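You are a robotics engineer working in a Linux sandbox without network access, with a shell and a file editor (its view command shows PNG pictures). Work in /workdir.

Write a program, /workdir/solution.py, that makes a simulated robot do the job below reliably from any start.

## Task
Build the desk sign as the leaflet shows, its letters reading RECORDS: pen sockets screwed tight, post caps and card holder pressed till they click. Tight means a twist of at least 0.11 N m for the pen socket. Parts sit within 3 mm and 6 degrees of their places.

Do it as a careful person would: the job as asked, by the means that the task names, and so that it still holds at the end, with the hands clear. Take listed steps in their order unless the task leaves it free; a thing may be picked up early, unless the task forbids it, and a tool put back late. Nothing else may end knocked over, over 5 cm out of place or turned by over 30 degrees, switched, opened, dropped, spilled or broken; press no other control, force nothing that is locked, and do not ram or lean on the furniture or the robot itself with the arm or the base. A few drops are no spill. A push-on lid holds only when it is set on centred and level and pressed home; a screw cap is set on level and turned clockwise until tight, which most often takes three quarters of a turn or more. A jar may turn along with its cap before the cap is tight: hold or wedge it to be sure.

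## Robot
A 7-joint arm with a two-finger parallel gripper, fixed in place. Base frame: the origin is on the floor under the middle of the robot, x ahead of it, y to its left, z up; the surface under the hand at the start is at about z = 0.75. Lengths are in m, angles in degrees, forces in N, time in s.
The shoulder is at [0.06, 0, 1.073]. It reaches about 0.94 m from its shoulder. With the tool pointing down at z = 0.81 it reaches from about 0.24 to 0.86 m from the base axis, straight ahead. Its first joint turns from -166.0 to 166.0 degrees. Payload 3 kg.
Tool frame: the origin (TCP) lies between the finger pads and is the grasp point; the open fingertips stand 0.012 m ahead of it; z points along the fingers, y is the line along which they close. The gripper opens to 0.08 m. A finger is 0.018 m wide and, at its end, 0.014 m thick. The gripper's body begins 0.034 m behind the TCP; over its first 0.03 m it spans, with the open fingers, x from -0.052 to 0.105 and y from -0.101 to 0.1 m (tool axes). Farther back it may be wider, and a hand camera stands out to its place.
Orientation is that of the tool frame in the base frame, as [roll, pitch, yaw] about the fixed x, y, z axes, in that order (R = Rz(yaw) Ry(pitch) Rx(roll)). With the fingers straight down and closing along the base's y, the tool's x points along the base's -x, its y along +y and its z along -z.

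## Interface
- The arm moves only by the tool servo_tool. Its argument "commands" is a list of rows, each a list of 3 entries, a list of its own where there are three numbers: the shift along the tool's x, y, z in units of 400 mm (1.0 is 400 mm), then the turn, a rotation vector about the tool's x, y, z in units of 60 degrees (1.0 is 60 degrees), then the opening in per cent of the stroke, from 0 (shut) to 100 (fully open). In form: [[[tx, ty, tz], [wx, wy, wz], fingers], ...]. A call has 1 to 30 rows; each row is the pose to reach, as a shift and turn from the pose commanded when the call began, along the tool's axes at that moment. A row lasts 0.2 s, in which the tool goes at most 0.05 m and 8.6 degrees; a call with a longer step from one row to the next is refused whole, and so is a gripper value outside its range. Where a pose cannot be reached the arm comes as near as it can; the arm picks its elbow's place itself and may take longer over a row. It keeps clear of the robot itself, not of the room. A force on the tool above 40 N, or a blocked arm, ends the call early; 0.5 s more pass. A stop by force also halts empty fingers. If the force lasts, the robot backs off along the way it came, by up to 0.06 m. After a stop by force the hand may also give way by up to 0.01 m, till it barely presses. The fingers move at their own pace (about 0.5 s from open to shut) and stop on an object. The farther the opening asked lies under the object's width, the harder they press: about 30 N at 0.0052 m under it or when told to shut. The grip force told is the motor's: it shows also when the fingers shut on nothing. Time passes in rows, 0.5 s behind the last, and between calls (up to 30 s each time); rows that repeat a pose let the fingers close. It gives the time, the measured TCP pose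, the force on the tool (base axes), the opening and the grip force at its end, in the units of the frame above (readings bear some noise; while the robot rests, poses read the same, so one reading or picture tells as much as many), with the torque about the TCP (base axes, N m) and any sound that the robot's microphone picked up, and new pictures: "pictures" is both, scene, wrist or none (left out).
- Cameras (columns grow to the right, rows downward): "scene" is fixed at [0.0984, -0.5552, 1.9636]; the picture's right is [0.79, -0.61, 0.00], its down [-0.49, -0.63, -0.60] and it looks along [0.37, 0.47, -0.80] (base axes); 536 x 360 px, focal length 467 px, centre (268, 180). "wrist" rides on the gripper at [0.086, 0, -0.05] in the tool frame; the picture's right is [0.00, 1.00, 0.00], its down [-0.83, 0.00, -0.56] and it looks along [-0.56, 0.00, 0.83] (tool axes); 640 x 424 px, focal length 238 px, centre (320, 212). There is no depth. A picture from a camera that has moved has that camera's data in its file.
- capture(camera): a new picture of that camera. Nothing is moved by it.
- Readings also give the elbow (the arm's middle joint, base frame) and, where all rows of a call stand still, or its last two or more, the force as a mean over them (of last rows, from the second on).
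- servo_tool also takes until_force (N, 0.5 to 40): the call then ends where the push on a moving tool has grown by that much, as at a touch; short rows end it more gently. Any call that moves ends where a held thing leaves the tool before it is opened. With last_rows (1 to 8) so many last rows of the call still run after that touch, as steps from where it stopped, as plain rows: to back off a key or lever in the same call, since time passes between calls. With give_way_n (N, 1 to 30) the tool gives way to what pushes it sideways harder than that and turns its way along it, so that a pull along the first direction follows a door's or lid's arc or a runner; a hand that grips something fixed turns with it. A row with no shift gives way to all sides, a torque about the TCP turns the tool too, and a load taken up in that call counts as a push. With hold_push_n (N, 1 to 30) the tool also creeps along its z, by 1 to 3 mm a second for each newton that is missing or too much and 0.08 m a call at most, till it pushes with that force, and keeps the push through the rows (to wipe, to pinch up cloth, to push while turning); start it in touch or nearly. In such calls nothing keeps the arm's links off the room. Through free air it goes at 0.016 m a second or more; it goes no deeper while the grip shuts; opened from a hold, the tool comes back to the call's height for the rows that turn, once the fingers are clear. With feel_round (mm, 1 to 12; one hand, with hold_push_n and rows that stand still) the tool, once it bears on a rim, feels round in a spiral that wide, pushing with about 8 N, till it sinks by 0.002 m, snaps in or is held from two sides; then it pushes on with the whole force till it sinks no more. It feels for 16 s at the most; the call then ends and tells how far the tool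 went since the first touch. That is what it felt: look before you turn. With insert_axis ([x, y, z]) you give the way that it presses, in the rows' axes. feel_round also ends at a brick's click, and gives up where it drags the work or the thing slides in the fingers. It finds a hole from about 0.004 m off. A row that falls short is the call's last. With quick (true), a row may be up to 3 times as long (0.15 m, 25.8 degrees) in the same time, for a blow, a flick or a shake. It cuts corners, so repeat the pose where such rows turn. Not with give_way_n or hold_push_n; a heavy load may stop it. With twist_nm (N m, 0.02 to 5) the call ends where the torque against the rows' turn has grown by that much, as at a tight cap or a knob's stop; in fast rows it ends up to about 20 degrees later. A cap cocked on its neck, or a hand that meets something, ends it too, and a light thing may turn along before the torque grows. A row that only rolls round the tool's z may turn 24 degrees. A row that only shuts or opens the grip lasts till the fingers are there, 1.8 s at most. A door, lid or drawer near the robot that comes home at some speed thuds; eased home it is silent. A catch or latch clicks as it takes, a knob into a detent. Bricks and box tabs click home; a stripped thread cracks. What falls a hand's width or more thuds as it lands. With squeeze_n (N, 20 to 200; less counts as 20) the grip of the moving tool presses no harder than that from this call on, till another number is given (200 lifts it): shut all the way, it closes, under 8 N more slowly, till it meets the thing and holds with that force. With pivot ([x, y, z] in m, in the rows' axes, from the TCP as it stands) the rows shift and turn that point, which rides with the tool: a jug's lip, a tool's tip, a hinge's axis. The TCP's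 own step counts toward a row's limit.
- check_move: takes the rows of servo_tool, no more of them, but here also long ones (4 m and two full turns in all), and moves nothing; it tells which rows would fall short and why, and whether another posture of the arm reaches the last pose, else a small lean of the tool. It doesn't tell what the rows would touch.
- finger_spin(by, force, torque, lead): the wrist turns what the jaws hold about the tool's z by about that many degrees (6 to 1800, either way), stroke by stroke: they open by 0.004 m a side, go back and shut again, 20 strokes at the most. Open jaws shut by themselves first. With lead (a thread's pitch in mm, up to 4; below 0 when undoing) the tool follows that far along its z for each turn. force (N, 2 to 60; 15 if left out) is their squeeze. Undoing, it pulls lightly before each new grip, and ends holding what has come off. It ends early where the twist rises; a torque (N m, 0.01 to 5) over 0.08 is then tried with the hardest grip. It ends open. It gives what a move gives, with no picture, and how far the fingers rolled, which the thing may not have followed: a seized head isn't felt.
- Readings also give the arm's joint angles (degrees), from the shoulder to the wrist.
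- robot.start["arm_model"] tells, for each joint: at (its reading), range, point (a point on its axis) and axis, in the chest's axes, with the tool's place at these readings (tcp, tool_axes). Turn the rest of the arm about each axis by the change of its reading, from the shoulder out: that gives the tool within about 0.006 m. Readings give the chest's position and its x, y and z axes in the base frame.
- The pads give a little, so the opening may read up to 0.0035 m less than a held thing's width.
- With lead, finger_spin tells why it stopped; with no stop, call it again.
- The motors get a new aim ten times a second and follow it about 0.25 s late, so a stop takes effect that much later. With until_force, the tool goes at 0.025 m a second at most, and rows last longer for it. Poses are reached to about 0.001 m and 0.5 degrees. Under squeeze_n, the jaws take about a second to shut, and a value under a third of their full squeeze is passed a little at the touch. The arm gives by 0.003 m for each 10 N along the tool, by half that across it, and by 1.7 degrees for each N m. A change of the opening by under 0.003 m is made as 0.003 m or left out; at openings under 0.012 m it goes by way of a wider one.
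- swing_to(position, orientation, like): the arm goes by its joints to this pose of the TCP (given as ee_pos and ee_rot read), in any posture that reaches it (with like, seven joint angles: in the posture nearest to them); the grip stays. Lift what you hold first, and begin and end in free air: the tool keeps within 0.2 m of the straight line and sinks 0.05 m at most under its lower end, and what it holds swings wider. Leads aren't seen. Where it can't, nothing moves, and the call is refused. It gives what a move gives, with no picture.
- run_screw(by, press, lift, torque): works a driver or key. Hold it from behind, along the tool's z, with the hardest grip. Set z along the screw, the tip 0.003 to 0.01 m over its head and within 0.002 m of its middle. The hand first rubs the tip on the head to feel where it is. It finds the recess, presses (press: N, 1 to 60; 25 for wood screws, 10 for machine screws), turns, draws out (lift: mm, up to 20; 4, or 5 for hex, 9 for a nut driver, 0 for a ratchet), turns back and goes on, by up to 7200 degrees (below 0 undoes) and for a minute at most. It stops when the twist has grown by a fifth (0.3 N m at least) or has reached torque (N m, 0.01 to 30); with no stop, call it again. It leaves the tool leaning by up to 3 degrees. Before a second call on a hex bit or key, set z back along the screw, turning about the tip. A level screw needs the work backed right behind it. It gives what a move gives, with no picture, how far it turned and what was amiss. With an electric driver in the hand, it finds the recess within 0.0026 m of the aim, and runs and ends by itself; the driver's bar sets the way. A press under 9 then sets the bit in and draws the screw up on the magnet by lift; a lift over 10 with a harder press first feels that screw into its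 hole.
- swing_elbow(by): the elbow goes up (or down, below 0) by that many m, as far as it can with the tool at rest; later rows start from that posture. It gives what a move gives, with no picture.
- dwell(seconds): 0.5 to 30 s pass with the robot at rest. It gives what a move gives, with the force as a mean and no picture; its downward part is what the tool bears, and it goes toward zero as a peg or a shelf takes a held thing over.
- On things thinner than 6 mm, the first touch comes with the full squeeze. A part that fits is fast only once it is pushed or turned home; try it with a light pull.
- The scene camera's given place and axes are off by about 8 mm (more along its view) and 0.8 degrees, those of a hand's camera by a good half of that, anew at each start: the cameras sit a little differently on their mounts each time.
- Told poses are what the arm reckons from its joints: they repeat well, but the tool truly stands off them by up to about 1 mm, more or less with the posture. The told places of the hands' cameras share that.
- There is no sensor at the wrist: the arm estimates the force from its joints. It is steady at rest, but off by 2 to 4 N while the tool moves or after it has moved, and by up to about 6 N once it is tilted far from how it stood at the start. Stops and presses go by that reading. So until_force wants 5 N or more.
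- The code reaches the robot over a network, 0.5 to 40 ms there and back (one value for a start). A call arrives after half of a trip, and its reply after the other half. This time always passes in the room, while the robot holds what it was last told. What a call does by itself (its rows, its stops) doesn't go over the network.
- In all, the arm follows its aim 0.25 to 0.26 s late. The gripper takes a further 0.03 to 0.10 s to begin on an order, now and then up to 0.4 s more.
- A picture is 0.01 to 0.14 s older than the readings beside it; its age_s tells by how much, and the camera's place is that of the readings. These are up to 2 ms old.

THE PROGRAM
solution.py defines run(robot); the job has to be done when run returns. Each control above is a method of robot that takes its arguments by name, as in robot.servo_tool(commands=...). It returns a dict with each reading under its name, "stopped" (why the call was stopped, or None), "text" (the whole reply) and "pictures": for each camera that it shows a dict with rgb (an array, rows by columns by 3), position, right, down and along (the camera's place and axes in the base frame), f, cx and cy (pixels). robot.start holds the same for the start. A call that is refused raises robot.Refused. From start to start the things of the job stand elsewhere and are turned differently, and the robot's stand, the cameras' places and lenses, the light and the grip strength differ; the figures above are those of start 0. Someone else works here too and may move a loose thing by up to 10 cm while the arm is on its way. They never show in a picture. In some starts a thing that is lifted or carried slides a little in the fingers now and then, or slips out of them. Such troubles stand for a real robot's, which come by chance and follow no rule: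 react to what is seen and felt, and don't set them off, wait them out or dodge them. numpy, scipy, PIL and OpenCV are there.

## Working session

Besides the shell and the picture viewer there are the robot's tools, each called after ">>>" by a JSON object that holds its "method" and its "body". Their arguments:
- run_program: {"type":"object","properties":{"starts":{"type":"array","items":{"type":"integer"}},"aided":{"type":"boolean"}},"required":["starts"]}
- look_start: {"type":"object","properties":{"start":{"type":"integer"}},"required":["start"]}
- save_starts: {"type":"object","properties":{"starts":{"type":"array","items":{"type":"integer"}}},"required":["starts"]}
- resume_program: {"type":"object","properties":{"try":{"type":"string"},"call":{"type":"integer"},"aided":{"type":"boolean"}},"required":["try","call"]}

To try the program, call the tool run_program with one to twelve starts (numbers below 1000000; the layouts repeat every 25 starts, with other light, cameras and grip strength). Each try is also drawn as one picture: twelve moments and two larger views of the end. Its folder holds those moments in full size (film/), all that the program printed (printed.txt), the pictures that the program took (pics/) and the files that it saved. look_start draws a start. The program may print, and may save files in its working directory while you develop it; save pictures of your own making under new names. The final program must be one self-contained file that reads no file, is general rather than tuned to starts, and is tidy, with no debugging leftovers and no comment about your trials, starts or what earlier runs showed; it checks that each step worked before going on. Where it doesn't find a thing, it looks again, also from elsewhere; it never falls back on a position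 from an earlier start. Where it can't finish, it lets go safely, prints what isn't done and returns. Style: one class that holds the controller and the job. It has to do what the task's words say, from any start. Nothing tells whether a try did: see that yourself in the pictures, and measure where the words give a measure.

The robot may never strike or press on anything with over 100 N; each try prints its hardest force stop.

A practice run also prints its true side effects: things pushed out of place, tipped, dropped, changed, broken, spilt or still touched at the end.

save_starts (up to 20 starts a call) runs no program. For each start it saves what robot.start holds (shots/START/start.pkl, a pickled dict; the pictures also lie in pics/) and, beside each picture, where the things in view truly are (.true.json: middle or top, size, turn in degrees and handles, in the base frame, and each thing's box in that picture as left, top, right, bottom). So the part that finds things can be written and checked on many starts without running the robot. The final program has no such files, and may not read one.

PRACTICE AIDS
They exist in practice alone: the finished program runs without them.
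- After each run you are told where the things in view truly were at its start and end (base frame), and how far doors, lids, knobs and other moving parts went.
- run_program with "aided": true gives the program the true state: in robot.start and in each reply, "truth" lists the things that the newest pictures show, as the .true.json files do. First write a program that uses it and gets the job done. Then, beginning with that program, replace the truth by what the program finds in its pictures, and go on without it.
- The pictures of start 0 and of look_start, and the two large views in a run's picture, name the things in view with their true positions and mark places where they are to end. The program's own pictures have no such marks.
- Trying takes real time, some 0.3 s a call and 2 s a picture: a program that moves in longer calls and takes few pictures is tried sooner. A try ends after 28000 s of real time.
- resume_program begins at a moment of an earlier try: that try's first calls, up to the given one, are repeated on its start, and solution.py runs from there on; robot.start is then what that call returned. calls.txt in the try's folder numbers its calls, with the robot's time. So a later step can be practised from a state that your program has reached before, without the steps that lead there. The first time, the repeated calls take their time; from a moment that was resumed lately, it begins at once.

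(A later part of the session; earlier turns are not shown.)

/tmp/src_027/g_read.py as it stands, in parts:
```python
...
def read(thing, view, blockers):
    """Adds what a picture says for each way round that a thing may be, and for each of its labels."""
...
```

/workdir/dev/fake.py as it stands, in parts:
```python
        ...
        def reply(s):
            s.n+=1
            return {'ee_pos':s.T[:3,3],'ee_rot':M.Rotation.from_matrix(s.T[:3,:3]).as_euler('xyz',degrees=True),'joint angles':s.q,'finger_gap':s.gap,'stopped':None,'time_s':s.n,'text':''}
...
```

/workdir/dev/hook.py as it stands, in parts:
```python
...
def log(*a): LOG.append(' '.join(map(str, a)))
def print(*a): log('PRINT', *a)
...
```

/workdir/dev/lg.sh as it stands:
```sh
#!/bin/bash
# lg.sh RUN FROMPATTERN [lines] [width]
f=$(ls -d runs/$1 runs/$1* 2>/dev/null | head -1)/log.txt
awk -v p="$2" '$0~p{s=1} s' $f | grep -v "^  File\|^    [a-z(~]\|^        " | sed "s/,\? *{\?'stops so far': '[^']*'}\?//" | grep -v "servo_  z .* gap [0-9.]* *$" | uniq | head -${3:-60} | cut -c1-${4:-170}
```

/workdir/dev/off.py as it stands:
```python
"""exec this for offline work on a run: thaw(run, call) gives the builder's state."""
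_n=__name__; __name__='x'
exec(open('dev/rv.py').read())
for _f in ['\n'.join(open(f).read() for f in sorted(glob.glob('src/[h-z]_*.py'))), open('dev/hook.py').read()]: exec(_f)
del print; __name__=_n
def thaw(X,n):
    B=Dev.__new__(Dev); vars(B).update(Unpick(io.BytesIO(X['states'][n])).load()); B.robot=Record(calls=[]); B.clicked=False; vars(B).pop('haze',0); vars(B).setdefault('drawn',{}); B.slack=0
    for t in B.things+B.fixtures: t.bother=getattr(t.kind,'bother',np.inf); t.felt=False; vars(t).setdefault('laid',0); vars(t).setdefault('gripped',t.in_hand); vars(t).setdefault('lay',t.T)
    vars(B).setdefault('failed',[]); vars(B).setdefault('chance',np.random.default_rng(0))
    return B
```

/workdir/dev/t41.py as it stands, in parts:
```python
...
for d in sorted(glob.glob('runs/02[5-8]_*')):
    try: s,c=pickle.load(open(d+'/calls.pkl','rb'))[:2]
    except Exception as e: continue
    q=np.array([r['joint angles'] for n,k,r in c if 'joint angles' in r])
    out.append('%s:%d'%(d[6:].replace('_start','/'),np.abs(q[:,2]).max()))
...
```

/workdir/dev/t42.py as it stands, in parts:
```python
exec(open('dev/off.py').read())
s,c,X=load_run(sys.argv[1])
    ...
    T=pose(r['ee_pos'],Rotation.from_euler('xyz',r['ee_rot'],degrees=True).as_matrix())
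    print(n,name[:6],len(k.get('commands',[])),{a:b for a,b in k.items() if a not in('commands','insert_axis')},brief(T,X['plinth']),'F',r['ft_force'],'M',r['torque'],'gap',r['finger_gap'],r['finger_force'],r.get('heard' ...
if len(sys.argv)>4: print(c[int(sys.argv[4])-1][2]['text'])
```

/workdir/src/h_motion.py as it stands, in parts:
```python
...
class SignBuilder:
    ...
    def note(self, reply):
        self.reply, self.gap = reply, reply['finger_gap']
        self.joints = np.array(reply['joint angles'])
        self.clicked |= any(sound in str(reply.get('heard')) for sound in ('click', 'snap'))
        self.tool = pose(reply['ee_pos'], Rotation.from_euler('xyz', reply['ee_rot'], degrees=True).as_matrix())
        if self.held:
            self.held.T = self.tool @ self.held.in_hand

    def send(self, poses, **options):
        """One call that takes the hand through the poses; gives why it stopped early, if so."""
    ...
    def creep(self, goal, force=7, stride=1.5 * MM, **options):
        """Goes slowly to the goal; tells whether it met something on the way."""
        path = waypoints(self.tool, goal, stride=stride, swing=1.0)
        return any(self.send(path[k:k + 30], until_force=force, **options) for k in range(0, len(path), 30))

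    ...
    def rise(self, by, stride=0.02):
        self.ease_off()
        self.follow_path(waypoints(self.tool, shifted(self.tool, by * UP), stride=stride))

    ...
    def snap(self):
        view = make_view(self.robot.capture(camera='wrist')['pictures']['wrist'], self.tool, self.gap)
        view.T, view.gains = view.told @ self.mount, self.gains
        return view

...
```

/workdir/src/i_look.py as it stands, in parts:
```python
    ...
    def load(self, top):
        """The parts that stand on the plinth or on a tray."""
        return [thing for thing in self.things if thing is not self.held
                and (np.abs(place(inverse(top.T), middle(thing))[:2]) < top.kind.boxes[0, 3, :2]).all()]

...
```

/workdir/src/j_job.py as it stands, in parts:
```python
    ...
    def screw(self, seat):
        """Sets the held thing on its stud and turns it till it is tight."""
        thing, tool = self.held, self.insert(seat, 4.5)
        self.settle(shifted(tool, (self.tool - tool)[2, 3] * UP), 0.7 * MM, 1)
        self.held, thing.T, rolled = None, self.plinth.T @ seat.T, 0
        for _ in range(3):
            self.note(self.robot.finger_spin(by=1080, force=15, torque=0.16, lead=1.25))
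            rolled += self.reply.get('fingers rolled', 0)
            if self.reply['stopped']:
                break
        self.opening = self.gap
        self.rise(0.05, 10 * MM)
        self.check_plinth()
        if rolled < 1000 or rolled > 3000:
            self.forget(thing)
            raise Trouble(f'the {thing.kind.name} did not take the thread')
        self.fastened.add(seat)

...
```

```bash
cd /workdir && cat > dev/t43.py <<'EOF'
exec(open('dev/off.py').read())
rows=[]
for d in sorted(glob.glob('runs/02[3-8]_*')):
    try: s,c=pickle.load(open(d+'/calls.pkl','rb'))[:2]
    except Exception as e: continue
    for n in range(1,len(c)):
        if c[n][0]=='finger_spin' and c[n-1][0]!='finger_spin':
            r=c[n-1][2]; m=n
            while not c[m-1][1].get('until_force'): m-=1
            t=c[m-1][2]; k=n; tot=0
            while c[k][0]=='finger_spin': tot+=c[k][2].get('fingers rolled',0); k+=1
            rows.append((t['ft_force'][2],d[6:].replace('_start','/'),n+1,t['ft_force'],t['torque'],r['joint angles'][6],tot,round((c[n][2]['ee_pos'][2]-r['ee_pos'][2])*1000,1),(c[k-1][2]['stopped'] or '')[:30]))
rows.sort()
print(len(rows))
for r in rows[:9]: print(*r[1:])
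print('by q7'); 
for r in sorted(rows,key=lambda r:-r[5])[:14]: print(*r[1:])
print('odd'); 
for r in rows:
    if not 1200<r[6]<1700: print(*r[1:])
EOF
python dev/t43.py
```

```text
69
28/53 111 [-2.1, 3.2, -9.1] [-0.34, -0.27, 0.02] 98.5 50.0 12.5 the grip shut on nothing
28/61 179 [2.1, 2.2, -8.9] [-0.35, -0.01, 0.16] 76.0 50.0 11.0 the grip shut on nothing
25/29 170 [3.3, 1.9, -2.3] [-0.26, 0.19, -0.1] 67.0 1416.0 -1.8 the twist at the wrist rose to
27/66 168 [1.5, 1.5, -1.5] [-0.23, 0.12, -0.01] 78.4 1437.0 -2.3 the twist at the wrist rose to
28/59 198 [1.2, 1.1, -1.4] [-0.08, 0.32, -0.08] 81.0 1416.0 -0.8 the twist at the wrist rose to
28/59 120 [1.1, 0.9, -1.2] [0.1, 0.25, 0.1] 91.7 1426.0 -1.5 the twist at the wrist rose to
27/48 119 [1.3, 1.3, -1.1] [-0.11, 0.14, -0.05] 46.4 1410.0 -1.5 the twist at the wrist rose to
28/70 189 [1.5, -0.8, -1.0] [0.14, 0.09, 0.02] 49.7 1426.0 -3.4 the twist at the wrist rose to
27/48 194 [1.8, 1.8, -0.9] [-0.12, 0.21, 0.07] 78.9 1410.0 -2.0 the twist at the wrist rose to
by q7
28/53 170 [-0.2, 0.4, -0.1] [-0.12, 0.14, -0.27] 101.4 1416.0 -1.9 the twist at the wrist rose to
28/53 111 [-2.1, 3.2, -9.1] [-0.34, -0.27, 0.02] 98.5 50.0 12.5 the grip shut on nothing
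27/68 115 [-7.4, 0.7, 3.9] [0.06, -0.26, 0.09] 96.4 1432.0 -2.2 the twist at the wrist rose to
25/28 109 [-1.3, -2.1, 0.9] [0.14, -0.09, 0.19] 94.2 1417.0 -1.4 the twist at the wrist rose to
28/53 233 [1.0, 0.0, 1.0] [0.07, 0.08, 0.06] 93.6 1442.0 -2.3 the twist at the wrist rose to
28/59 120 [1.1, 0.9, -1.2] [0.1, 0.25, 0.1] 91.7 1426.0 -1.5 the twist at the wrist rose to
25/28 169 [-2.1, 0.0, 2.8] [0.02, -0.07, 0.23] 89.7 1416.0 -1.6 the twist at the wrist rose to
27/66 112 [-0.8, 1.4, -0.4] [-0.11, -0.22, -0.05] 89.5 1432.0 -2.2 the twist at the wrist rose to
27/57 107 [0.8, 1.4, 1.2] [-0.12, 0.1, 0.07] 89.4 1426.0 -3.9 the twist at the wrist rose to
27/85 128 [1.4, 0.8, 1.5] [-0.16, 0.12, 0.0] 89.1 1416.0 -1.9 the twist at the wrist rose to
28/56 172 [-0.2, -1.4, 0.0] [0.16, -0.02, 0.3] 87.7 1406.0 -1.1 the twist at the wrist rose to
27/51 111 [-0.1, 0.3, 0.5] [0.01, 0.02, 0.05] 87.6 1407.0 -3.8 the twist at the wrist rose to
25/30 105 [0.2, 0.6, 1.9] [-0.15, -0.09, -0.1] 87.4 1422.0 -0.5 the twist at the wrist rose to
28/70 114 [1.6, -0.2, -0.3] [0.14, 0.2, 0.06] 86.4 1432.0 -1.7 the twist at the wrist rose to
odd
28/53 111 [-2.1, 3.2, -9.1] [-0.34, -0.27, 0.02] 98.5 50.0 12.5 the grip shut on nothing
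28/61 179 [2.1, 2.2, -8.9] [-0.35, -0.01, 0.16] 76.0 50.0 11.0 the grip shut on nothing
```

View /workdir/v/a.png

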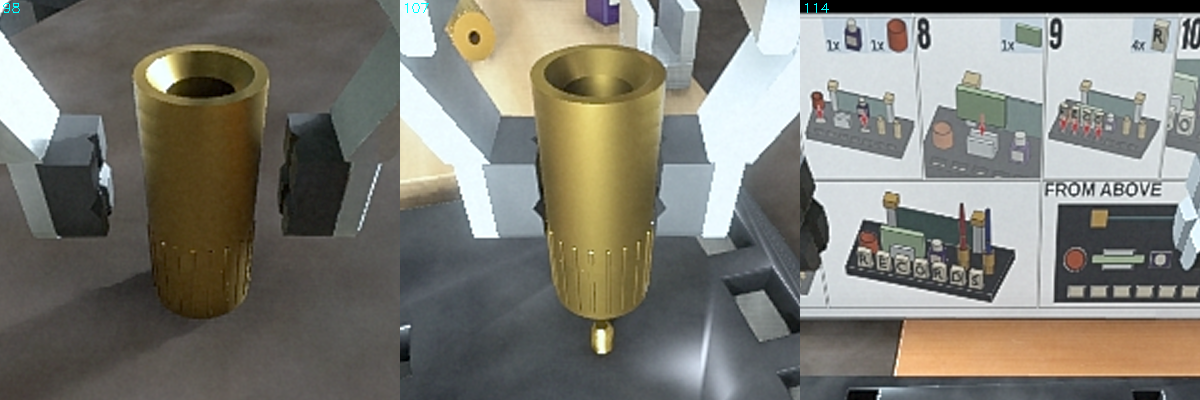

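```bash
cd /workdir && cat dev/build.py && cat > dev/x40.py <<'EOF'
def EXPERIMENT(B):
    B.opening = 0
    def show(t): log(t, np.round(B.tool[:3, 3] * 1000, 1), B.reply['ee_rot'], B.reply['ft_force'], B.reply['torque'], B.gap, B.reply.get('stopped'))
    show('start')
    for k in range(3):
        B.send([B.tool] * 5, hold_push_n=3); show('push')
    for k in range(2):
        B.note(B.robot.finger_spin(by=1080, force=15, torque=0.16, lead=1.25)); show('spin')
        if B.reply['stopped']: break
    B.opening = B.gap; B.rise(0.05); B.snap()
EOF
python dev/build.py dev/hook.py dev/x40.py && ls runs/028_start53 && sed -n 108,113p runs/028_start53/calls.txt | cut -c1-160
```

```text
"""build.py [hook files...] [state=RUN:CALL]"""
import sys,glob,pickle,base64
s=''.join(open(f).read() for f in sorted(glob.glob('src/*.py')))
for h in sys.argv[1:]:
    if h.startswith('state='):
        run,n=h[6:].split(':'); d=glob.glob(f'runs/{run}*')[0]; X=pickle.load(open(d+'/calls.pkl','rb'))[2]
        s+='\nOFFSET = %d\n'%(int(n)+(263 if run.startswith('016') else 0))
        s+='\nSTATE = %r\n'%base64.b64encode(X['states'][int(n)]).decode()
    else: s+='\n'+open(h).read()
open('solution.py','w').write(s)
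calls.pkl
calls.txt
film
film.png
log.txt
pics
printed.txt
solution.py
108 172.2 s servo_tool
109 173.2 s servo_tool
110 175.0 s servo_tool
111 193.8 s finger_spin
112 195.8 s servo_tool
113 197.9 s servo_tool
```

>>> {"method": "resume_program", "body": {"try": "028_start53", "call": 110}}

```text
start 53: the program ran to its end; ended at 284 s after 7 calls; force stops 0; side effects: none; picture: runs/029_start53/film.png
truly, at the start (base frame, m): sign plinth middle [0.585, -0.04, 0.766], turned -90.0 degrees; letter block middle [0.515, 0.315, 0.78], turned -90.0 degrees; letter block middle [0.58, 0.285, 0.78], turned -90.0 degrees; letter block middle [0.515, 0.195, 0.78], turned -90.0 degrees; letter block middle [0.515, 0.375, 0.78], turned -90.0 degrees; letter block middle [0.58, 0.225, 0.78], turned -90.0 degrees; letter block middle [0.743, 0.242, 0.772], turned 99.0 degrees; letter block middle [0.414, 0.253, 0.772], turned -159.0 degrees; grooved post middle [0.648, 0.38, 0.802], turned -90.0 degrees; grooved post middle [0.648, 0.325, 0.802], turned -90.0 degrees; name plate middle [0.7, 0.285, 0.788], turned -90.0 degrees; red desk pen middle [0.684, -0.463, 0.834], turned -90.0 degrees; blue desk pen middle [0.685, -0.403, 0.834], turned -90.0 degrees; clip pot middle [0.525, -0.46, 0.781], turned -90.0 degrees; card pack middle [0.685, -0.3, 0.794], turned -90.0 degrees; violet inkpot middle [0.499, -0.389, 0.791], turned -161.0 degrees
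truly, at the end (base frame, m): sign plinth middle [0.585, -0.041, 0.766], turned -90.0 degrees; letter block middle [0.515, 0.315, 0.78], turned -90.0 degrees; letter block middle [0.58, 0.285, 0.78], turned -90.0 degrees; letter block middle [0.515, 0.195, 0.78], turned -90.0 degrees; letter block middle [0.515, 0.375, 0.78], turned -90.0 degrees; letter block middle [0.58, 0.225, 0.78], turned -90.0 degrees; letter block middle [0.743, 0.242, 0.772], turned 99.0 degrees; letter block middle [0.414, 0.253, 0.772], turned -159.0 degrees; grooved post middle [0.648, 0.38, 0.802], turned -90.0 degrees; grooved post middle [0.648, 0.325, 0.802], turned -90.0 degrees; name plate middle [0.7, 0.285, 0.788], turned -90.0 degrees; red desk pen middle [0.684, -0.463, 0.834], turned -90.0 degrees; blue desk pen middle [0.685, -0.403, 0.834], turned -90.0 degrees; clip pot middle [0.525, -0.46, 0.781], turned -90.0 degrees; card pack middle [0.685, -0.3, 0.794], turned -90.0 degrees; violet inkpot middle [0.499, -0.389, 0.791], turned -161.0 degrees
calls 7 cpu 1
```

```bash
cd /workdir && cat runs/029_start53/log.txt | cut -c1-220; ls runs/029_start53/pics
```

```text
start [ 578.6 -116.7  810.3] [-179.8, -0.7, 75.0] [-2.1, 3.2, -9.1] [-0.34, -0.27, 0.02] 0.0224 stopped in row 7: the force on the tool changed by as much as was asked; the commanded pose now lies on the row's line, as f
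     #1 servo_ hold_push=3 z 60.8 F [-4.4, -0.7, 2.8] gap 22.4  
push [ 579.6 -117.3  810.8] [-179.8, -0.7, 75.0] [-4.4, -0.7, 2.8] [0.23, -0.14, 0.04] 0.0224 None
     #2 servo_ hold_push=3 z 60.8 F [-4.2, -0.5, 2.9] gap 22.4  
push [ 579.6 -117.2  810.8] [-179.8, -0.7, 75.0] [-4.2, -0.5, 2.9] [0.22, -0.13, 0.04] 0.0224 None
     #3 servo_ hold_push=3 z 60.8 F [-4.1, -0.7, 3.4] gap 22.4  
push [ 579.7 -117.2  810.8] [-179.9, -0.7, 75.0] [-4.1, -0.7, 3.4] [0.22, -0.15, 0.04] 0.0224 None
     #4 finger by=1080 force=15 torque=0.16 lead=1.25 z 60.5 F [0.3, 2.0, 0.0] gap 35.7  {'fingers rolled': 950.0, 'strokes': 6}
spin [ 579.7 -117.   810.5] [179.7, -0.6, 24.7] [0.3, 2.0, 0.0] [-0.19, -0.14, -0.26] 0.0357 None
     #5 finger by=1080 force=15 torque=0.16 lead=1.25 z 58.4 F [0.1, -0.2, -0.5] gap 35.0 the twist at the wrist rose to the torque asked for {'fingers rolled': 466.0, 'strokes': 5}
spin [ 579.3 -117.7  808.4] [179.9, 1.0, 131.6] [0.1, -0.2, -0.5] [0.05, -0.16, -0.09] 0.035 the twist at the wrist rose to the torque asked for
calls 7 cpu 1
142_wrist.json
142_wrist.png
```

```bash
cd /workdir && dev/lg.sh 028_start56 "STEP.* 19 blue" 75 170
```

```text
STEP #652 19 blue pen  
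  TAKE #652 blue pen None (369.9 80.7 18.0 | 0.0 -1.5 -1.4) tool (367.1 80.7 122.0 | -180.0 -1.5 -1.4) open 16 cost 0.7 home cpu 54
   refit #656 blue pen 0.79 (365.5 81.0 18.0 | -1.5 1.7 -1.4) [-0.6 2.0 -0.0 | -1.4 3.2 -0.0] [0. 0.]
     #658 servo_ until_for=9 z 122.3 F [0.2, -0.8, 0.7] gap 23.6  
   refit #659 blue pen 0.70 (363.1 80.6 18.0 | -1.8 3.0 -1.5) [-0.9 -0.1 -0.1 | -0.3 1.3 -0.0] [0. 0.]
  OVER #662
     #665 servo_ until_for=9 z 190.3 F [0.9, -0.3, -0.2] gap 9.9  
   hold #666 0.57 [0.4 -0.1 -0.3 | 0.2 -1.0 0.0]
   follow #666 plinth 0.52 [0.0 0.1 -0.0 | 0.0 0.0 -0.0]
   refit #666 pen socket 0.67 (131.3 -6.2 24.0 | 0.0 -0.0 0.1) [-0.9 0.0 -0.0 | 0.0 0.0 -0.0] [ 4.8 -7.7]
   seat [-0.9 0.0 -0.0 | 0.0 0.0 0.0]
     #669 servo_ until_for=7 z 175.6 F [-0.5, 0.2, 1.0] gap 9.9 row 6: touch 
     #670 servo_ hold_push=10 feel_roun=2.5 z 174.8 F [1.7, -3.8, 7.1] gap 9.9  {'the tool went since the first touch': [-0.0019, 0.0018, -0.0007]}
     #671 servo_ until_for=7 z 174.6 F [0.2, -1.0, 0.2] gap 9.9 row 3: touch 
  OVER #672
     #673 servo_ until_for=9 z 189.5 F [0.0, -0.5, 0.0] gap 9.9  
   hold #675 0.61 [-0.2 0.1 -1.0 | -0.1 -0.8 -0.0]
   follow #675 plinth 0.51 [0.1 0.0 -0.0 | 0.0 0.0 -0.0]
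   refit #675 pen socket 0.67 (131.2 -6.1 24.0 | 0.0 -0.0 0.1) [-0.2 0.1 -0.0 | 0.0 -0.0 -0.0] [ 5.2 -8.2]
   seat [-1.0 0.1 -0.0 | 0.0 0.0 0.0]
     #678 servo_ until_for=7 z 174.8 F [-0.3, -1.3, 0.2] gap 9.9 row 6: touch 
     #679 servo_ hold_push=10 feel_roun=4 z 173.5 F [-1.7, -1.3, 7.6] gap 9.9  {'the tool went since the first touch': [-0.0001, -0.0007, -0.0013]}
     #680 servo_ until_for=7 z 173.1 F [-0.7, -0.4, -0.2] gap 9.9 row 3: touch 
  OVER #681
     #682 servo_ until_for=9 z 188.3 F [-1.0, -0.7, -1.2] gap 9.9  
   hold #684 0.58 [0.2 -0.1 -0.5 | 0.2 -0.8 0.0]
   follow #684 plinth 0.50 [0.0 0.1 -0.0 | 0.0 0.0 0.1]
   refit #684 pen socket 0.70 (131.4 -5.9 24.0 | 0.0 -0.0 0.1) [0.1 0.0 0.0 | 0.0 -0.0 -0.0] [ 5.7 -8.7]
   seat [-0.9 0.1 -0.0 | 0.0 0.0 0.0]
     #687 servo_ until_for=7 z 137.9 F [-0.2, -0.5, -0.7] gap 9.9  
   inserted #687 [-1.2 0.2 -2.1 | 0.0 0.3 -0.0]
   follow #690 plinth 0.54 [-0.2 -0.3 -0.0 | 0.0 0.0 -0.0]
   refit #690 blue pen 0.46 (130.1 -8.9 38.0 | -0.8 -3.3 0.1) [-5.8 -1.6 -0.1 | -0.8 -3.3 -0.0] [0. 0.]
   misfit 2.02
   follow #699 plinth 0.46 [0.1 -0.2 -0.0 | 0.0 0.0 -0.0]
   refit #699 blue pen 0.15 (132.2 -6.6 38.0 | 0.0 -0.0 0.1) [0.0 0.0 0.0 | 0.0 0.0 0.0] [0. 0.]
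   follow #699 plinth 0.51 [0.3 0.7 -0.0 | 0.0 0.0 -0.2]
   refit #699 blue pen 0.29 (132.5 -6.3 38.0 | 0.0 -0.0 -0.1) [0.0 0.0 0.0 | 0.0 0.0 0.0] [0. 0.]
   follow #699 plinth 0.48 [-0.3 0.2 -0.0 | 0.0 0.0 0.0]
   refit #699 blue pen 0.48 (126.2 -16.6 38.0 | -9.8 -1.0 -0.0) [-7.1 0.6 -1.0 | -9.8 -1.0 -0.0] [0. 0.]
   misfit 2.41
  FORGET #699 blue pen (132.2 -6.0 38.0 | 0.0 -0.0 -0.1)
PRINT the blue pen does not seem to sit
STEP #701 19 blue pen  
   follow #710 plinth 0.48 [0.3 -0.1 -0.0 | 0.0 0.0 -0.1]
   follow #710 tray 0.00 [0.0 0.0 0.0 | 0.0 0.0 0.0]
   follow #710 tray 0.77 [1.3 -1.3 -0.0 | 0.0 -0.0 -0.3]
   follow #753 plinth 0.63 [-0.8 0.2 -0.0 | 0.0 -0.0 0.0]
   follow #753 tray 0.79 [-0.2 0.2 -0.0 | 0.0 0.0 0.0]
   follow #753 tray 0.65 [0.6 -0.3 -0.0 | 0.0 -0.0 -0.1]
  SEEK #753 blue pen 1 -> 1
PRINT no blue pen is to be seen
STEP #755 19 blue pen  
   follow #765 plinth 0.52 [0.6 -0.7 -0.0 | 0.0 0.0 0.2]
   follow #765 tray 0.00 [0.0 0.0 0.0 | 0.0 0.0 0.0]
   follow #765 tray 0.73 [-0.4 0.2 -0.0 | 0.0 0.0 -0.0]
   follow #802 plinth 0.60 [-0.4 0.2 -0.0 | 0.0 0.0 -0.1]
   follow #802 tray 0.81 [0.2 0.3 -0.0 | 0.0 -0.0 -0.0]
   follow #802 tray 0.64 [0.4 -0.3 -0.0 | 0.0 -0.0 0.0]
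  SEEK #802 blue pen 1 -> 1
PRINT no blue pen is to be seen
STEP #804 19 blue pen  
   follow #813 plinth 0.54 [0.4 -0.2 -0.0 | 0.0 0.0 0.2]
   follow #813 tray 0.00 [0.0 0.0 0.0 | 0.0 0.0 0.0]
   follow #813 tray 0.73 [-0.4 0.3 -0.0 | 0.0 0.0 -0.0]
   follow #851 plinth 0.53 [-0.1 0.1 -0.0 | 0.0 0.0 -0.2]
   follow #851 tray 0.80 [0.0 -0.3 -0.0 | 0.0 0.0 0.0]
   follow #851 tray 0.69 [0.6 -0.3 -0.0 | 0.0 -0.0 0.0]
  SEEK #851 blue pen 1 -> 1
PRINT no blue pen is to be seen
STEP #853 19 blue pen  
   follow #862 plinth 0.54 [0.3 -0.3 -0.0 | -0.0 0.0 0.2]
   follow #862 tray 0.00 [0.0 0.0 0.0 | 0.0 0.0 0.0]
   follow #862 tray 0.74 [-0.5 0.2 -0.0 | 0.0 0.0 -0.0]
   follow #902 plinth 0.57 [-0.3 0.5 -0.0 | 0.0 -0.0 -0.5]
```

```bash
cd /workdir && cat src/d_vision.py
```

```text
# ---------------------------------------------------------------- pictures

# How far a fit may go from where it starts: shifts (mm) and turns (degrees), by x, y and z.
FREE, FLAT = (5, 5, 5, 10, 10, 10), (5, 5, 0.01, 0.01, 0.01, 10)


def make_view(picture, tool=None, gap=0.0):
    """A picture, as brightness and two hues, with its camera's told pose; the hand's goes by the tool's."""
    axes = np.array([picture['right'], picture['down'], picture['along']]).T
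    told = pose(picture['position'], Rotation.from_matrix(axes).as_matrix()) if tool is None else tool @ CAMERA
    rgb = cv2.GaussianBlur(picture['rgb'].astype(np.float32), (0, 0), 0.7)
    hues = -np.diff(np.log(rgb + 20), axis=2)
    fingers = NO_BOXES if tool is None else moved_boxes(tool, finger_boxes(gap))
    return Record(rgb=picture['rgb'], image=np.dstack([1.7 * rgb.mean(2), 90 * hues]), told=told, T=told, tool=tool,
                  f=picture['f'], centre=np.array([picture['cx'], picture['cy']]) - 0.5, fingers=fingers,
                  gains=np.ones(3), maps={})


def project(view, points):
    """Pixels of the points; those behind the camera land far outside the picture."""
    c = (points - view.T[:3, 3]) @ view.T[:3, :3]
    return np.where(c[..., 2:] > 0.01, c[..., :2] / np.maximum(c[..., 2:], 0.01) * view.f + view.centre, -999)


def in_frame(view, pixels, border=3):
    h, w = view.image.shape[:2]
    return ((pixels > border) & (pixels < np.array([w, h]) - 1 - border)).all(-1)


def sample(image, pixels):
    """The image at a two-dimensional array of pixels."""
    return cv2.remap(image, pixels.astype(np.float32), None, cv2.INTER_LINEAR)


def in_sight(view, points, blockers):
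    eye = view.T[:3, 3]
    return (in_frame(view, project(view, points)) & ~hidden(eye, points, view.fingers, 0.5 * MM)
            & ~hidden(eye, points, blockers, -0.5 * MM))


def edges_in_view(shape, T, view, blockers, most=None):
    """The shape's edge points that show, with their pixels and normals in the picture.

    Bright is the side of the normal on which an edge is brighter, where that is known, and
    inward the side on which the shape lies, where the edge is part of its outline.
    """
    rows = shape.edges
    sight = place(inverse(T), view.T[:3, 3]) - rows[:, :3]
    facing = ((rows[:, 6:9] * sight).sum(1) > 0).astype(int) + ((rows[:, 9:12] * sight).sum(1) > 0)
    keep = np.flatnonzero((facing >= rows[:, 12]) & (facing <= rows[:, 13]))
    if most and len(keep) > most:
        keep = keep[np.linspace(0, len(keep) - 1, most).astype(int)]
    X, whole = place(T, rows[keep, :3]), len(keep)
    shows = in_sight(view, X, blockers)
    if shape.hides_itself:
        shows &= ~hidden(view.T[:3, 3], X, moved_boxes(T, shape.boxes), -0.7 * MM)
    rows, facing, X = rows[keep[shows]], facing[keep[shows]], X[shows]
    steps = np.array([0 * X, rows[:, 3:6], rows[:, 14:17], -rows[:, 6:9] - rows[:, 9:12]])
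    pixels, along, bright, inward = project(view, X + MM * steps @ T[:3, :3].T)
    normal = unit(along - pixels)[:, ::-1] * [-1, 1]
    bright, inward = (np.sign(((side - pixels) * normal).sum(1)) for side in (bright, inward))
    return Record(X=X, pixels=pixels, normal=normal, bright=bright, inward=inward * (facing == 1),
                  share=len(X) / max(whole, 1))


def seek_edges(view, edges, reach):
    """For each point, how far along its normal the picture has an edge, and how clear it is."""
    steps = np.arange(-reach - 2, reach + 3)
    line = edges.pixels[:, None] + steps[:, None] * edges.normal[:, None]
    aside = edges.normal[:, None, ::-1] * [1, -1]
    before, on, after = (sample(view.image, line + k * aside) for k in (-1, 0, 1))
    profile = (before + on + after) / 3
    across, along = (profile[:, 2:] - profile[:, :-2]) / 2, (after - before)[:, 2:-2] / 2
    strength = norm(across) * (across[..., 0] * edges.bright[:, None] >= 0)
    left, mid, right = strength[:, :-2], strength[:, 1:-1], strength[:, 2:]
    square = np.maximum(mid ** 2 - 3 * norm(along) ** 2, 0)
    clear = square / (square + 4.0 ** 2) * (mid >= left) * (mid > right)
    best = (clear * mid ** 0.25 * np.exp(-0.5 * (steps[2:-2] / reach) ** 2)).argmax(1)
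    left, mid, right, clear = (a[np.arange(len(best)), best] for a in (left, mid, right, clear))
    offset = best - reach + np.clip(0.5 * (right - left) / np.maximum(2 * mid - left - right, 1e-6), -1, 1)
    return offset, clear


def edge_equations(shape, T, view, blockers, reach):
    """Misfits (pixels) of the shape's edges, how each grows as its point moves, and weights."""
    edges = edges_in_view(shape, T, view, blockers, 400)
    if not len(edges.X):
        return edges.X, edges.X, np.zeros(0), np.zeros(0)
    offset, clear = seek_edges(view, edges, reach)
    c = place(inverse(view.T), edges.X)
    rate = view.f / c[:, 2:] * np.c_[edges.normal, -(edges.normal * c[:, :2]).sum(1) / c[:, 2]]
    return edges.X, rate @ view.T[:3, :3].T, offset, clear / (1 + (offset / (0.35 * reach)) ** 2)


def fit(shape, T, views, blockers, leeway, reaches=(4, 3, 3, 2, 2, 2), axes=np.eye(3), barred=np.zeros(3)):
    """Moves the pose T, but not along barred, till the shape's edges lie on those of the pictures.

    Gives the pose, and the share of the edge points that found their edge.
    """
    hold = np.kron(np.eye(2), axes) / (np.array(leeway) * np.repeat([MM, np.radians(1)], 3))
    hold = np.c_[hold, np.r_[0, 0, 0, 1e4 * shape.round * T[:3, 2]], np.r_[1e6 * barred, 0, 0, 0]]
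    hold, gone, match = hold @ hold.T, np.zeros(6), 0.0
    for reach in reaches:
        centre = place(T, shape.pivot)
        found = [edge_equations(shape, T, view, blockers, reach) for view in views]
        if sum(len(X) for X, _, _, _ in found) < 8:
            return T, 0.0
        X, rate, offset, weight = (np.concatenate(part) for part in zip(*found))
        J = np.c_[rate, np.cross(X - centre, rate)]
        twist = np.linalg.solve(J.T * weight @ J + hold, J.T @ (weight * offset) - hold @ gone)
        T, gone, match = nudged(T, twist, centre), gone + twist, np.mean(np.minimum(1.5 * weight, 1))
    return T, match


def sighted(shape, T, view, blockers, doubt, turning, axes=np.eye(3)):
    """The pose T as one picture corrects it, and the share of the edges that match.

    A picture tells well in which direction a thing is, but not how far. That is settled by how
    much T is in doubt along each of the axes (mm).
    """
    sight = (place(T, shape.pivot) - view.T[:3, 3]) @ axes
    return fit(shape, T, [view], blockers, (4, 4, 4, *turning), (5, 4, 3, 2, 2), axes, axes @ unit(sight / np.square(doubt)))


def fit_mount(shape, T, views):
    """Fits the camera's true place on the hand to the open fingers and to a shape on the desk, and that shape's pose."""
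    in_hand = [Record(**{**vars(view), 'T': CAMERA, 'fingers': NO_BOXES}) for view in views]
    fingers = best_start(OPEN_FINGERS, SAME, in_hand, NO_BOXES, grid(15, 1, range(-15, 16)), 50)[0]
    mount, freedom = inverse(fingers @ CAMERA) @ CAMERA, np.eye(12)[:, [0, 1, 5, 6, 7, 8, 9, 10, 11]]
    for view in views:
        view.T = view.told @ mount
    T = best_start(shape, [T], views[:1], NO_BOXES, grid(20, 1), 200)[0]
    for reach in (8, 7, 6, 5, 4, 4, 3, 3, 2, 2, 2, 2):
        H, g = np.diag(np.tile(np.repeat([10 * MM, np.radians(1.0)], 3) ** -2.0, 2)), np.zeros(12)
        for what, where, view in [(shape, T, view) for view in views] + [(OPEN_FINGERS, SAME[0], view) for view in in_hand]:
            view.T = (view.told if what is shape else CAMERA) @ mount
            X, rate, offset, weight = edge_equations(what, where, view, NO_BOXES, reach)
            own, moves = rate @ view.T[:3, :3], rate * (what is shape)
            J = np.c_[moves, np.cross(X - T[:3, 3], moves), -own, -np.cross(place(inverse(view.T), X), own)]
            H, g = H + J.T * weight @ J, g + J.T @ (weight * offset)
        twist = freedom @ np.linalg.solve(freedom.T @ H @ freedom, freedom.T @ g)
        T, mount = nudged(T, twist[:6], T[:3, 3]), mount @ nudged(np.eye(4), twist[6:], np.zeros(3))
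    for view in views:
        view.T = view.told @ mount
    return T, mount


def ramp(x, low, high):
    return np.clip((x - low) / (high - low), 0, 1)


WOOD = np.array([170.0, 138.0, 94.0])   # the colours are scaled so that the trays have this one,
DESK_SHADE = 55                         # or less where the desk would then be brighter than this
PAINTS = {                              # of log(red / green), log(green / blue) and brightness
    'brass': lambda a, b, y: ramp(b - 1.5 * a, 0.22, 0.42) * ramp(b, 0.35, 0.55) * ramp(a, -0.1, -0.02),
    'orange': lambda a, b, y: ramp(a, 0.52, 0.68) * ramp(b / np.maximum(a, 0.1), 0.4, 0.55),
    'red': lambda a, b, y: ramp(a - b, 0.2, 0.5) * ramp(b, -0.15, -0.03),
    'violet': lambda a, b, y: ramp(a - 2 * b, 0.15, 0.45) * ramp(a + 0.1 * b, 0.02, 0.12) * ramp(b, 0.12, 0),
    'blue': lambda a, b, y: ramp(b, -0.15, -0.35) * ramp(a, 0.25, 0.1),
    'teal': lambda a, b, y: ramp(a, -0.08, -0.22) * ramp(b, -0.3, -0.15),
    'mint': lambda a, b, y: ramp(b - a, 0.15, 0.25) * ramp(a, 0.02, -0.05) * ramp(b, 0.04, 0.12),
    'ivory': lambda a, b, y: ramp(a + b, 0.45, 0.3) * ramp(b, -0.08, 0.0) * ramp(a, -0.12, -0.05) * ramp(y, 58, 88),
    'grey': lambda a, b, y: ramp(a + b, 0.35, 0.18) * ramp(a + b, -0.45, -0.3) * ramp(y, 40, 65),
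    'steel': lambda a, b, y: ramp(a + b, 0.45, 0.25) * ramp(a + b, -0.5, -0.3) * ramp(y, 50, 80)}


def paint(view, colour):
    """At each pixel, how like the colour it is, from 0 to 255."""
    if colour not in view.maps:
        rgb = cv2.GaussianBlur(view.rgb.astype(np.float32), (0, 0), 0.8) * view.gains.astype(np.float32)
        rgb = np.minimum(rgb, np.float32(255 * view.gains.min()))
        a, b = -np.diff(np.log(rgb + 8), axis=2).transpose(2, 0, 1)
        like = (255 * PAINTS[colour](a, b, rgb.mean(2))).astype(np.uint8)
        view.maps[colour] = cv2.morphologyEx(like, cv2.MORPH_CLOSE, np.ones((5, 5), np.uint8))
    return view.maps[colour]


def edge_field(view):
    """At each pixel, how clear an edge is and its doubled angle, as a vector."""
    if 'edges' not in view.maps:
        gx, gy = (cv2.Sobel(view.image, -1, 1 - k, k, scale=1 / 8) for k in (0, 1))
        xx, yy, xy = (cv2.GaussianBlur((a * b).sum(-1), (0, 0), 0.8) for a, b in ((gx, gx), (gy, gy), (gx, gy)))
        field = np.dstack([xx - yy, 2 * xy]) / (xx + yy + 7.0 ** 2)[..., None]
        view.maps['edges'] = cv2.GaussianBlur(field, (0, 0), 0.8)
    return view.maps['edges']


def votes(shape, T, views, blockers, shifts, most=70, by_colour=True):
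    """For each shift of T, how well the shape's edges and its colour meet those of the pictures."""
    total, count = np.zeros(len(shifts)), 0.2 * most
    for view in views:
        edges = edges_in_view(shape, T, view, blockers, most)
        if len(edges.X):
            c = np.float32(place(inverse(view.T), edges.X)) + np.float32(shifts @ view.T[:3, :3])[:, None]
            pixels, (u, v) = c[..., :2] / c[..., 2:] * view.f + view.centre, edges.normal.T
            total += sample(edge_field(view), pixels).reshape(len(shifts), -1) @ np.c_[u * u - v * v, 2 * u * v].ravel()
            count += len(edges.X)
            if by_colour and hasattr(shape, 'colour'):
                like, step = paint(view, shape.colour), 2.5 * edges.normal
                total += (sample(like, pixels + step) / 255 - sample(like, pixels - step) / 255) @ edges.inward
    return total / count


def grid(half, step, heights=(0,)):
    """Shifts up to half (mm) either way, at some heights."""
    line = np.arange(-int(half / step), int(half / step) + 1) * step
    return np.array(list(itertools.product(line, line, heights))) * MM


def best_start(shape, poses, views, blockers, shifts, most=70, by_colour=True):
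    """The one of the poses, shifted, that the pictures vote for, and its vote."""
    tallies = np.array([votes(shape, T, views, blockers, shifts, most, by_colour) for T in poses])
    k, j = np.unravel_index(tallies.argmax(), tallies.shape)
    return shifted(poses[k], shifts[j]), tallies[k, j]
```

```bash
cd /workdir && python dev/rv.py 028_start56 half=95 size=426 cols=3 dots=1 656 659 666 675 684 690 && cp v/a.png v/b.png && python dev/rv.py 028_start56 half=95 size=426 cols=3 dots=0 656 659 666 675 684 690
```

```text
(no output)
```

View /workdir/v/b.png

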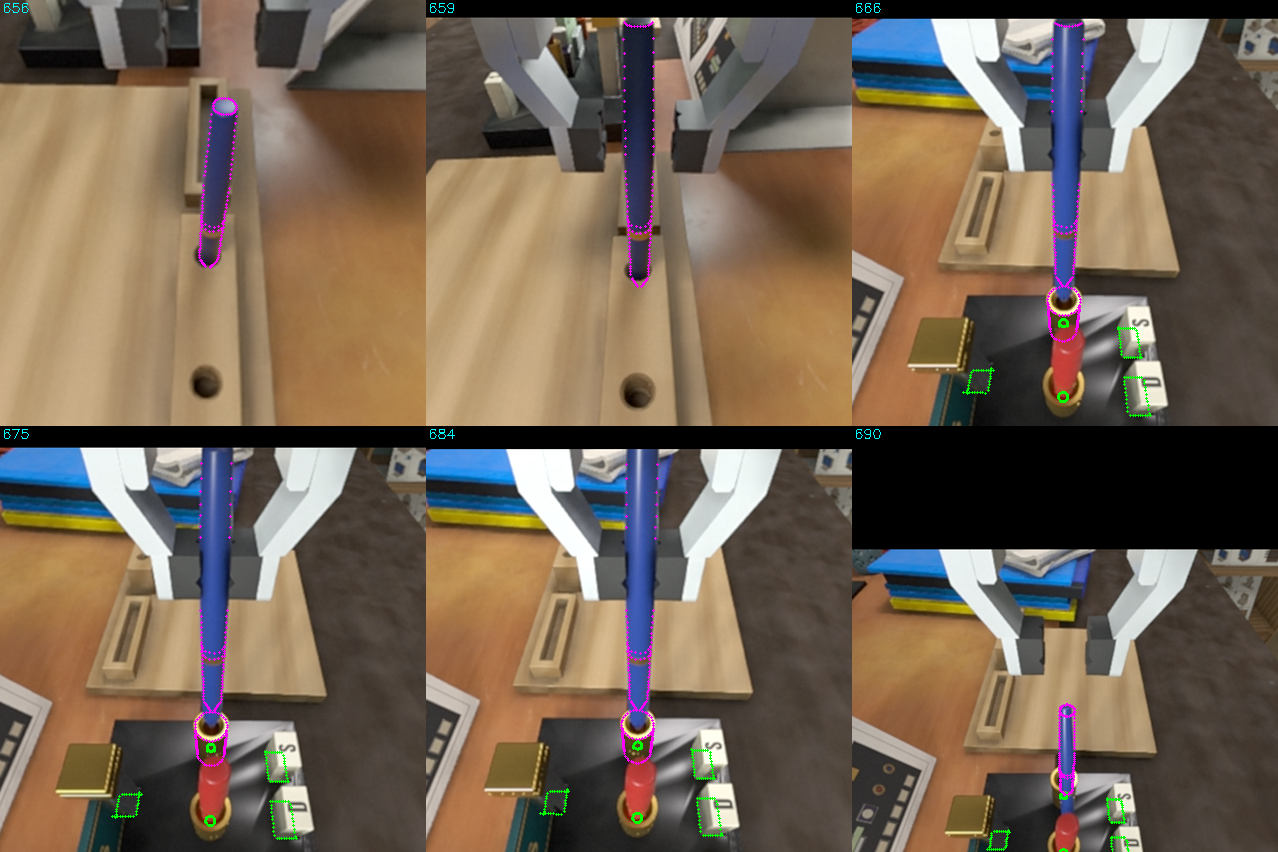

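```bash
cd /workdir && grep -n "^def edge_rows" -A22 src/b_shapes.py; grep -n "^def barrel" -A16 src/b_shapes.py;  grep -n "^def mouth" -A8 src/b_shapes.py; grep -n "^def circle" -A5 src/b_shapes.py; cat dev/t36.py; grep -n "def refit" -A32 src/i_look.py; grep -n "def make_sure_of" -A22 src/i_look.py
```

```text
10:def edge_rows(a, b, first, second, rule, bright=(0, 0, 0), step=2.0):
11-    a, b = np.array(a, float), np.array(b, float)
12-    length = norm(b - a)
13-    step = step if length < 4.5 else min(step, length / 10)
14-    count = max(1, int((length - 1.0) / step))
15-    share = 0.5 + (np.arange(count) - (count - 1) / 2) * step / length
16-    rest = np.r_[(b - a) / length, first, second, rule, bright]
17-    return np.c_[(a + share[:, None] * (b - a)) * MM, np.tile(rest, (count, 1))]
18-
19-
20-def sides(outline):
21-    """For an anticlockwise outline: each side's ends, its normal and that of the side before."""
22-    outline = np.array(outline, float)
23-    run = unit(np.roll(outline, -1, 0) - outline)
24-    out = np.c_[run[:, 1], -run[:, 0], np.zeros(len(run))]
25-    return zip(outline, np.roll(outline, -1, 0), out, np.roll(out, 1, 0))
26-
27-
28-def rectangle(w, d, x=0.0, y=0.0):
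29-    return [(x + i * w / 2, y + j * d / 2) for i, j in ((-1, -1), (1, -1), (1, 1), (-1, 1))]
30-
31-
32-def circle(d, x=0.0, y=0.0):
45:def barrel(lower, upper, low, high):
46-    """The outline of a round stretch that goes from the lower diameter to the upper."""
47-    return np.vstack([edge_rows([*a * lower, low], [*a * upper, high], out, before, OUTLINE, step=3)
48-                      for a, _, out, before in sides(circle(1))])
49-
50-
51-def mouth(outline, z, facing=UP):
52-    """The rim of a hole."""
53-    return np.vstack([edge_rows([*a, z], [*b, z], facing, facing, HOLLOW)
54-                      for a, b, _, _ in sides(outline)])
55-
56-
57-def recess(outline, floor, rim):
58-    """The border of a recess's pale floor, as it shows from steeply enough above."""
59-    rows = []
60-    for a, b, out, _ in sides(outline):
61-        slope = (rim - floor) / np.ptp(np.array(outline) @ out[:2])
51:def mouth(outline, z, facing=UP):
52-    """The rim of a hole."""
53-    return np.vstack([edge_rows([*a, z], [*b, z], facing, facing, HOLLOW)
54-                      for a, b, _, _ in sides(outline)])
55-
56-
57-def recess(outline, floor, rim):
58-    """The border of a recess's pale floor, as it shows from steeply enough above."""
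59-    rows = []
32:def circle(d, x=0.0, y=0.0):
33-    a = np.arange(32) * np.pi / 16
34-    return np.c_[x + d / 2 * np.cos(a), y + d / 2 * np.sin(a)]
35-
36-
37-def prism(outline, low, high, step=2.0):
"""t36.py RUN...: the hold checks again, from the snapshots before bring_over"""
exec(open('dev/off.py').read())
for r in sys.argv[1:]:
    start,calls,X=load_run(r); ks=sorted(X['states']); out=[]; cnt=0; prev=None
    holds={int(l.split()[1][1:]):l.split(None,2)[2].strip() for l in open(f'runs/{r}/log.txt') if l.startswith('   hold')}
    overs=[int(l.split()[1][1:]) for l in open(f'runs/{r}/log.txt') if l.startswith('  OVER')]
    for k in overs:
        n=min((h for h in holds if h>k),default=None)
        if n is None or k not in X['states']: continue
        B=thaw(X,k); t=B.held
        if not t or n-k>12: continue
        v=view_of(calls,n,B.mount); v.gains=B.gains; B.tool=v.tool; t.T=T=B.tool@t.in_hand; SignBuilder.check_hold(B,v); cnt+=1
        d=norm(place(t.T,t.kind.centre)-place(T,t.kind.centre))/MM; old=np.array(holds[n].split('[')[1].replace('|','').replace(']','').split(),float)
        if d>2.5 or norm(old[:3])>2.5 or t.score<.5: print(r,n,t.kind.name,'old',holds[n],'new %.2f'%t.score,delta(T,t.T,t.kind.centre,B.tool[:3,:3]),flush=True)
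    print(r,cnt,'checked')
190:    def refit(self, thing, view, reach=12):
191-        """Fits a thing that is at rest to one more picture; tells whether it may be there."""
192-        kind, blockers = thing.kind, self.blockers(thing)
193-        turning = (kind.wobble, kind.wobble, 5) if leans_in_hole(kind, thing.T) else (0.01, 0.01, 5)
194-        if edges_in_view(kind, thing.T, view, blockers).share < 0.25:
195-            return True
196-        T, thing.score = sighted(kind, thing.T, view, blockers, (1.5, 1.5, 0.6), turning)
197-        if thing.score < 0.8:
198-            angles = np.linspace(-reach, reach, 7) * 0.04 / norm(kind.size) if abs(thing.T[2, 2]) < 0.97 or not kind.round else [0]
199-            turns, shifts = [spun(thing.T, middle(thing), UP, angle) for angle in angles], grid(reach, 0.75)
200-            if leans_in_hole(kind, thing.T):
201-                turns, shifts = leanings(kind, thing.T), grid(1.5, 1.5)
202-            start = best_start(kind, turns, [view], blockers, shifts, 120)[0]
203-            other, match = sighted(kind, start, view, blockers, (3, 3, 0.6), turning)
204-            if match > 1.2 * thing.score + 0.05:
205-                T, thing.score = other, match
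206-        if thing.score > 0.33:
207-            thing.T = shifted(T, (thing.T[2, 3] - T[2, 3]) * UP)
208-            read(thing, view, blockers)
209-        return thing.score > 0.33
210-
211-    def make_sure_of(self, thing, view, reach=12):
212-        if not self.refit(thing, view, reach):
213-            self.forget(thing)
214-            raise Trouble(f'the {thing.kind.name} is not where it was')
215-
216-    def look_again(self, thing):
217-        """Finds out from close by which way up a part lies."""
218-        kind, views, blockers = thing.kind, self.look_round(middle(thing), 70, 160, 3), self.blockers(thing)
219-        guesses = [refined(kind, thing.T, views, blockers)]
220-        guesses += filter(self.at_rest, guess_at(kind, middle(thing), self.levels(middle(thing)), views, blockers))
221-        thing.T = max(guesses, key=lambda guess: guess.score).T
222-
211:    def make_sure_of(self, thing, view, reach=12):
212-        if not self.refit(thing, view, reach):
213-            self.forget(thing)
214-            raise Trouble(f'the {thing.kind.name} is not where it was')
215-
216-    def look_again(self, thing):
217-        """Finds out from close by which way up a part lies."""
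218-        kind, views, blockers = thing.kind, self.look_round(middle(thing), 70, 160, 3), self.blockers(thing)
219-        guesses = [refined(kind, thing.T, views, blockers)]
220-        guesses += filter(self.at_rest, guess_at(kind, middle(thing), self.levels(middle(thing)), views, blockers))
221-        thing.T = max(guesses, key=lambda guess: guess.score).T
222-
223-    def inspect(self, thing, sure):
224-        """Looks at a thing's telling faces, one after the other, till sure() holds."""
225-        normals = [thing.T[:3, 2], -thing.T[:3, 2]] + [thing.T[:3, 1], -thing.T[:3, 1]] * bool(thing.kind.prints)
226-        sights = [unit(normal + 0.9 * UP) for normal in normals if normal[2] > -0.5]
227-        for sight in sorted(sights, key=lambda sight: norm(middle(thing) + 0.15 * sight - self.tool[:3, 3])):
228-            if sure():
229-                break
230-            try:
231-                view = self.look_at(middle(thing), middle(thing) + 0.15 * sight)
232-            except Trouble:
233-                continue
```

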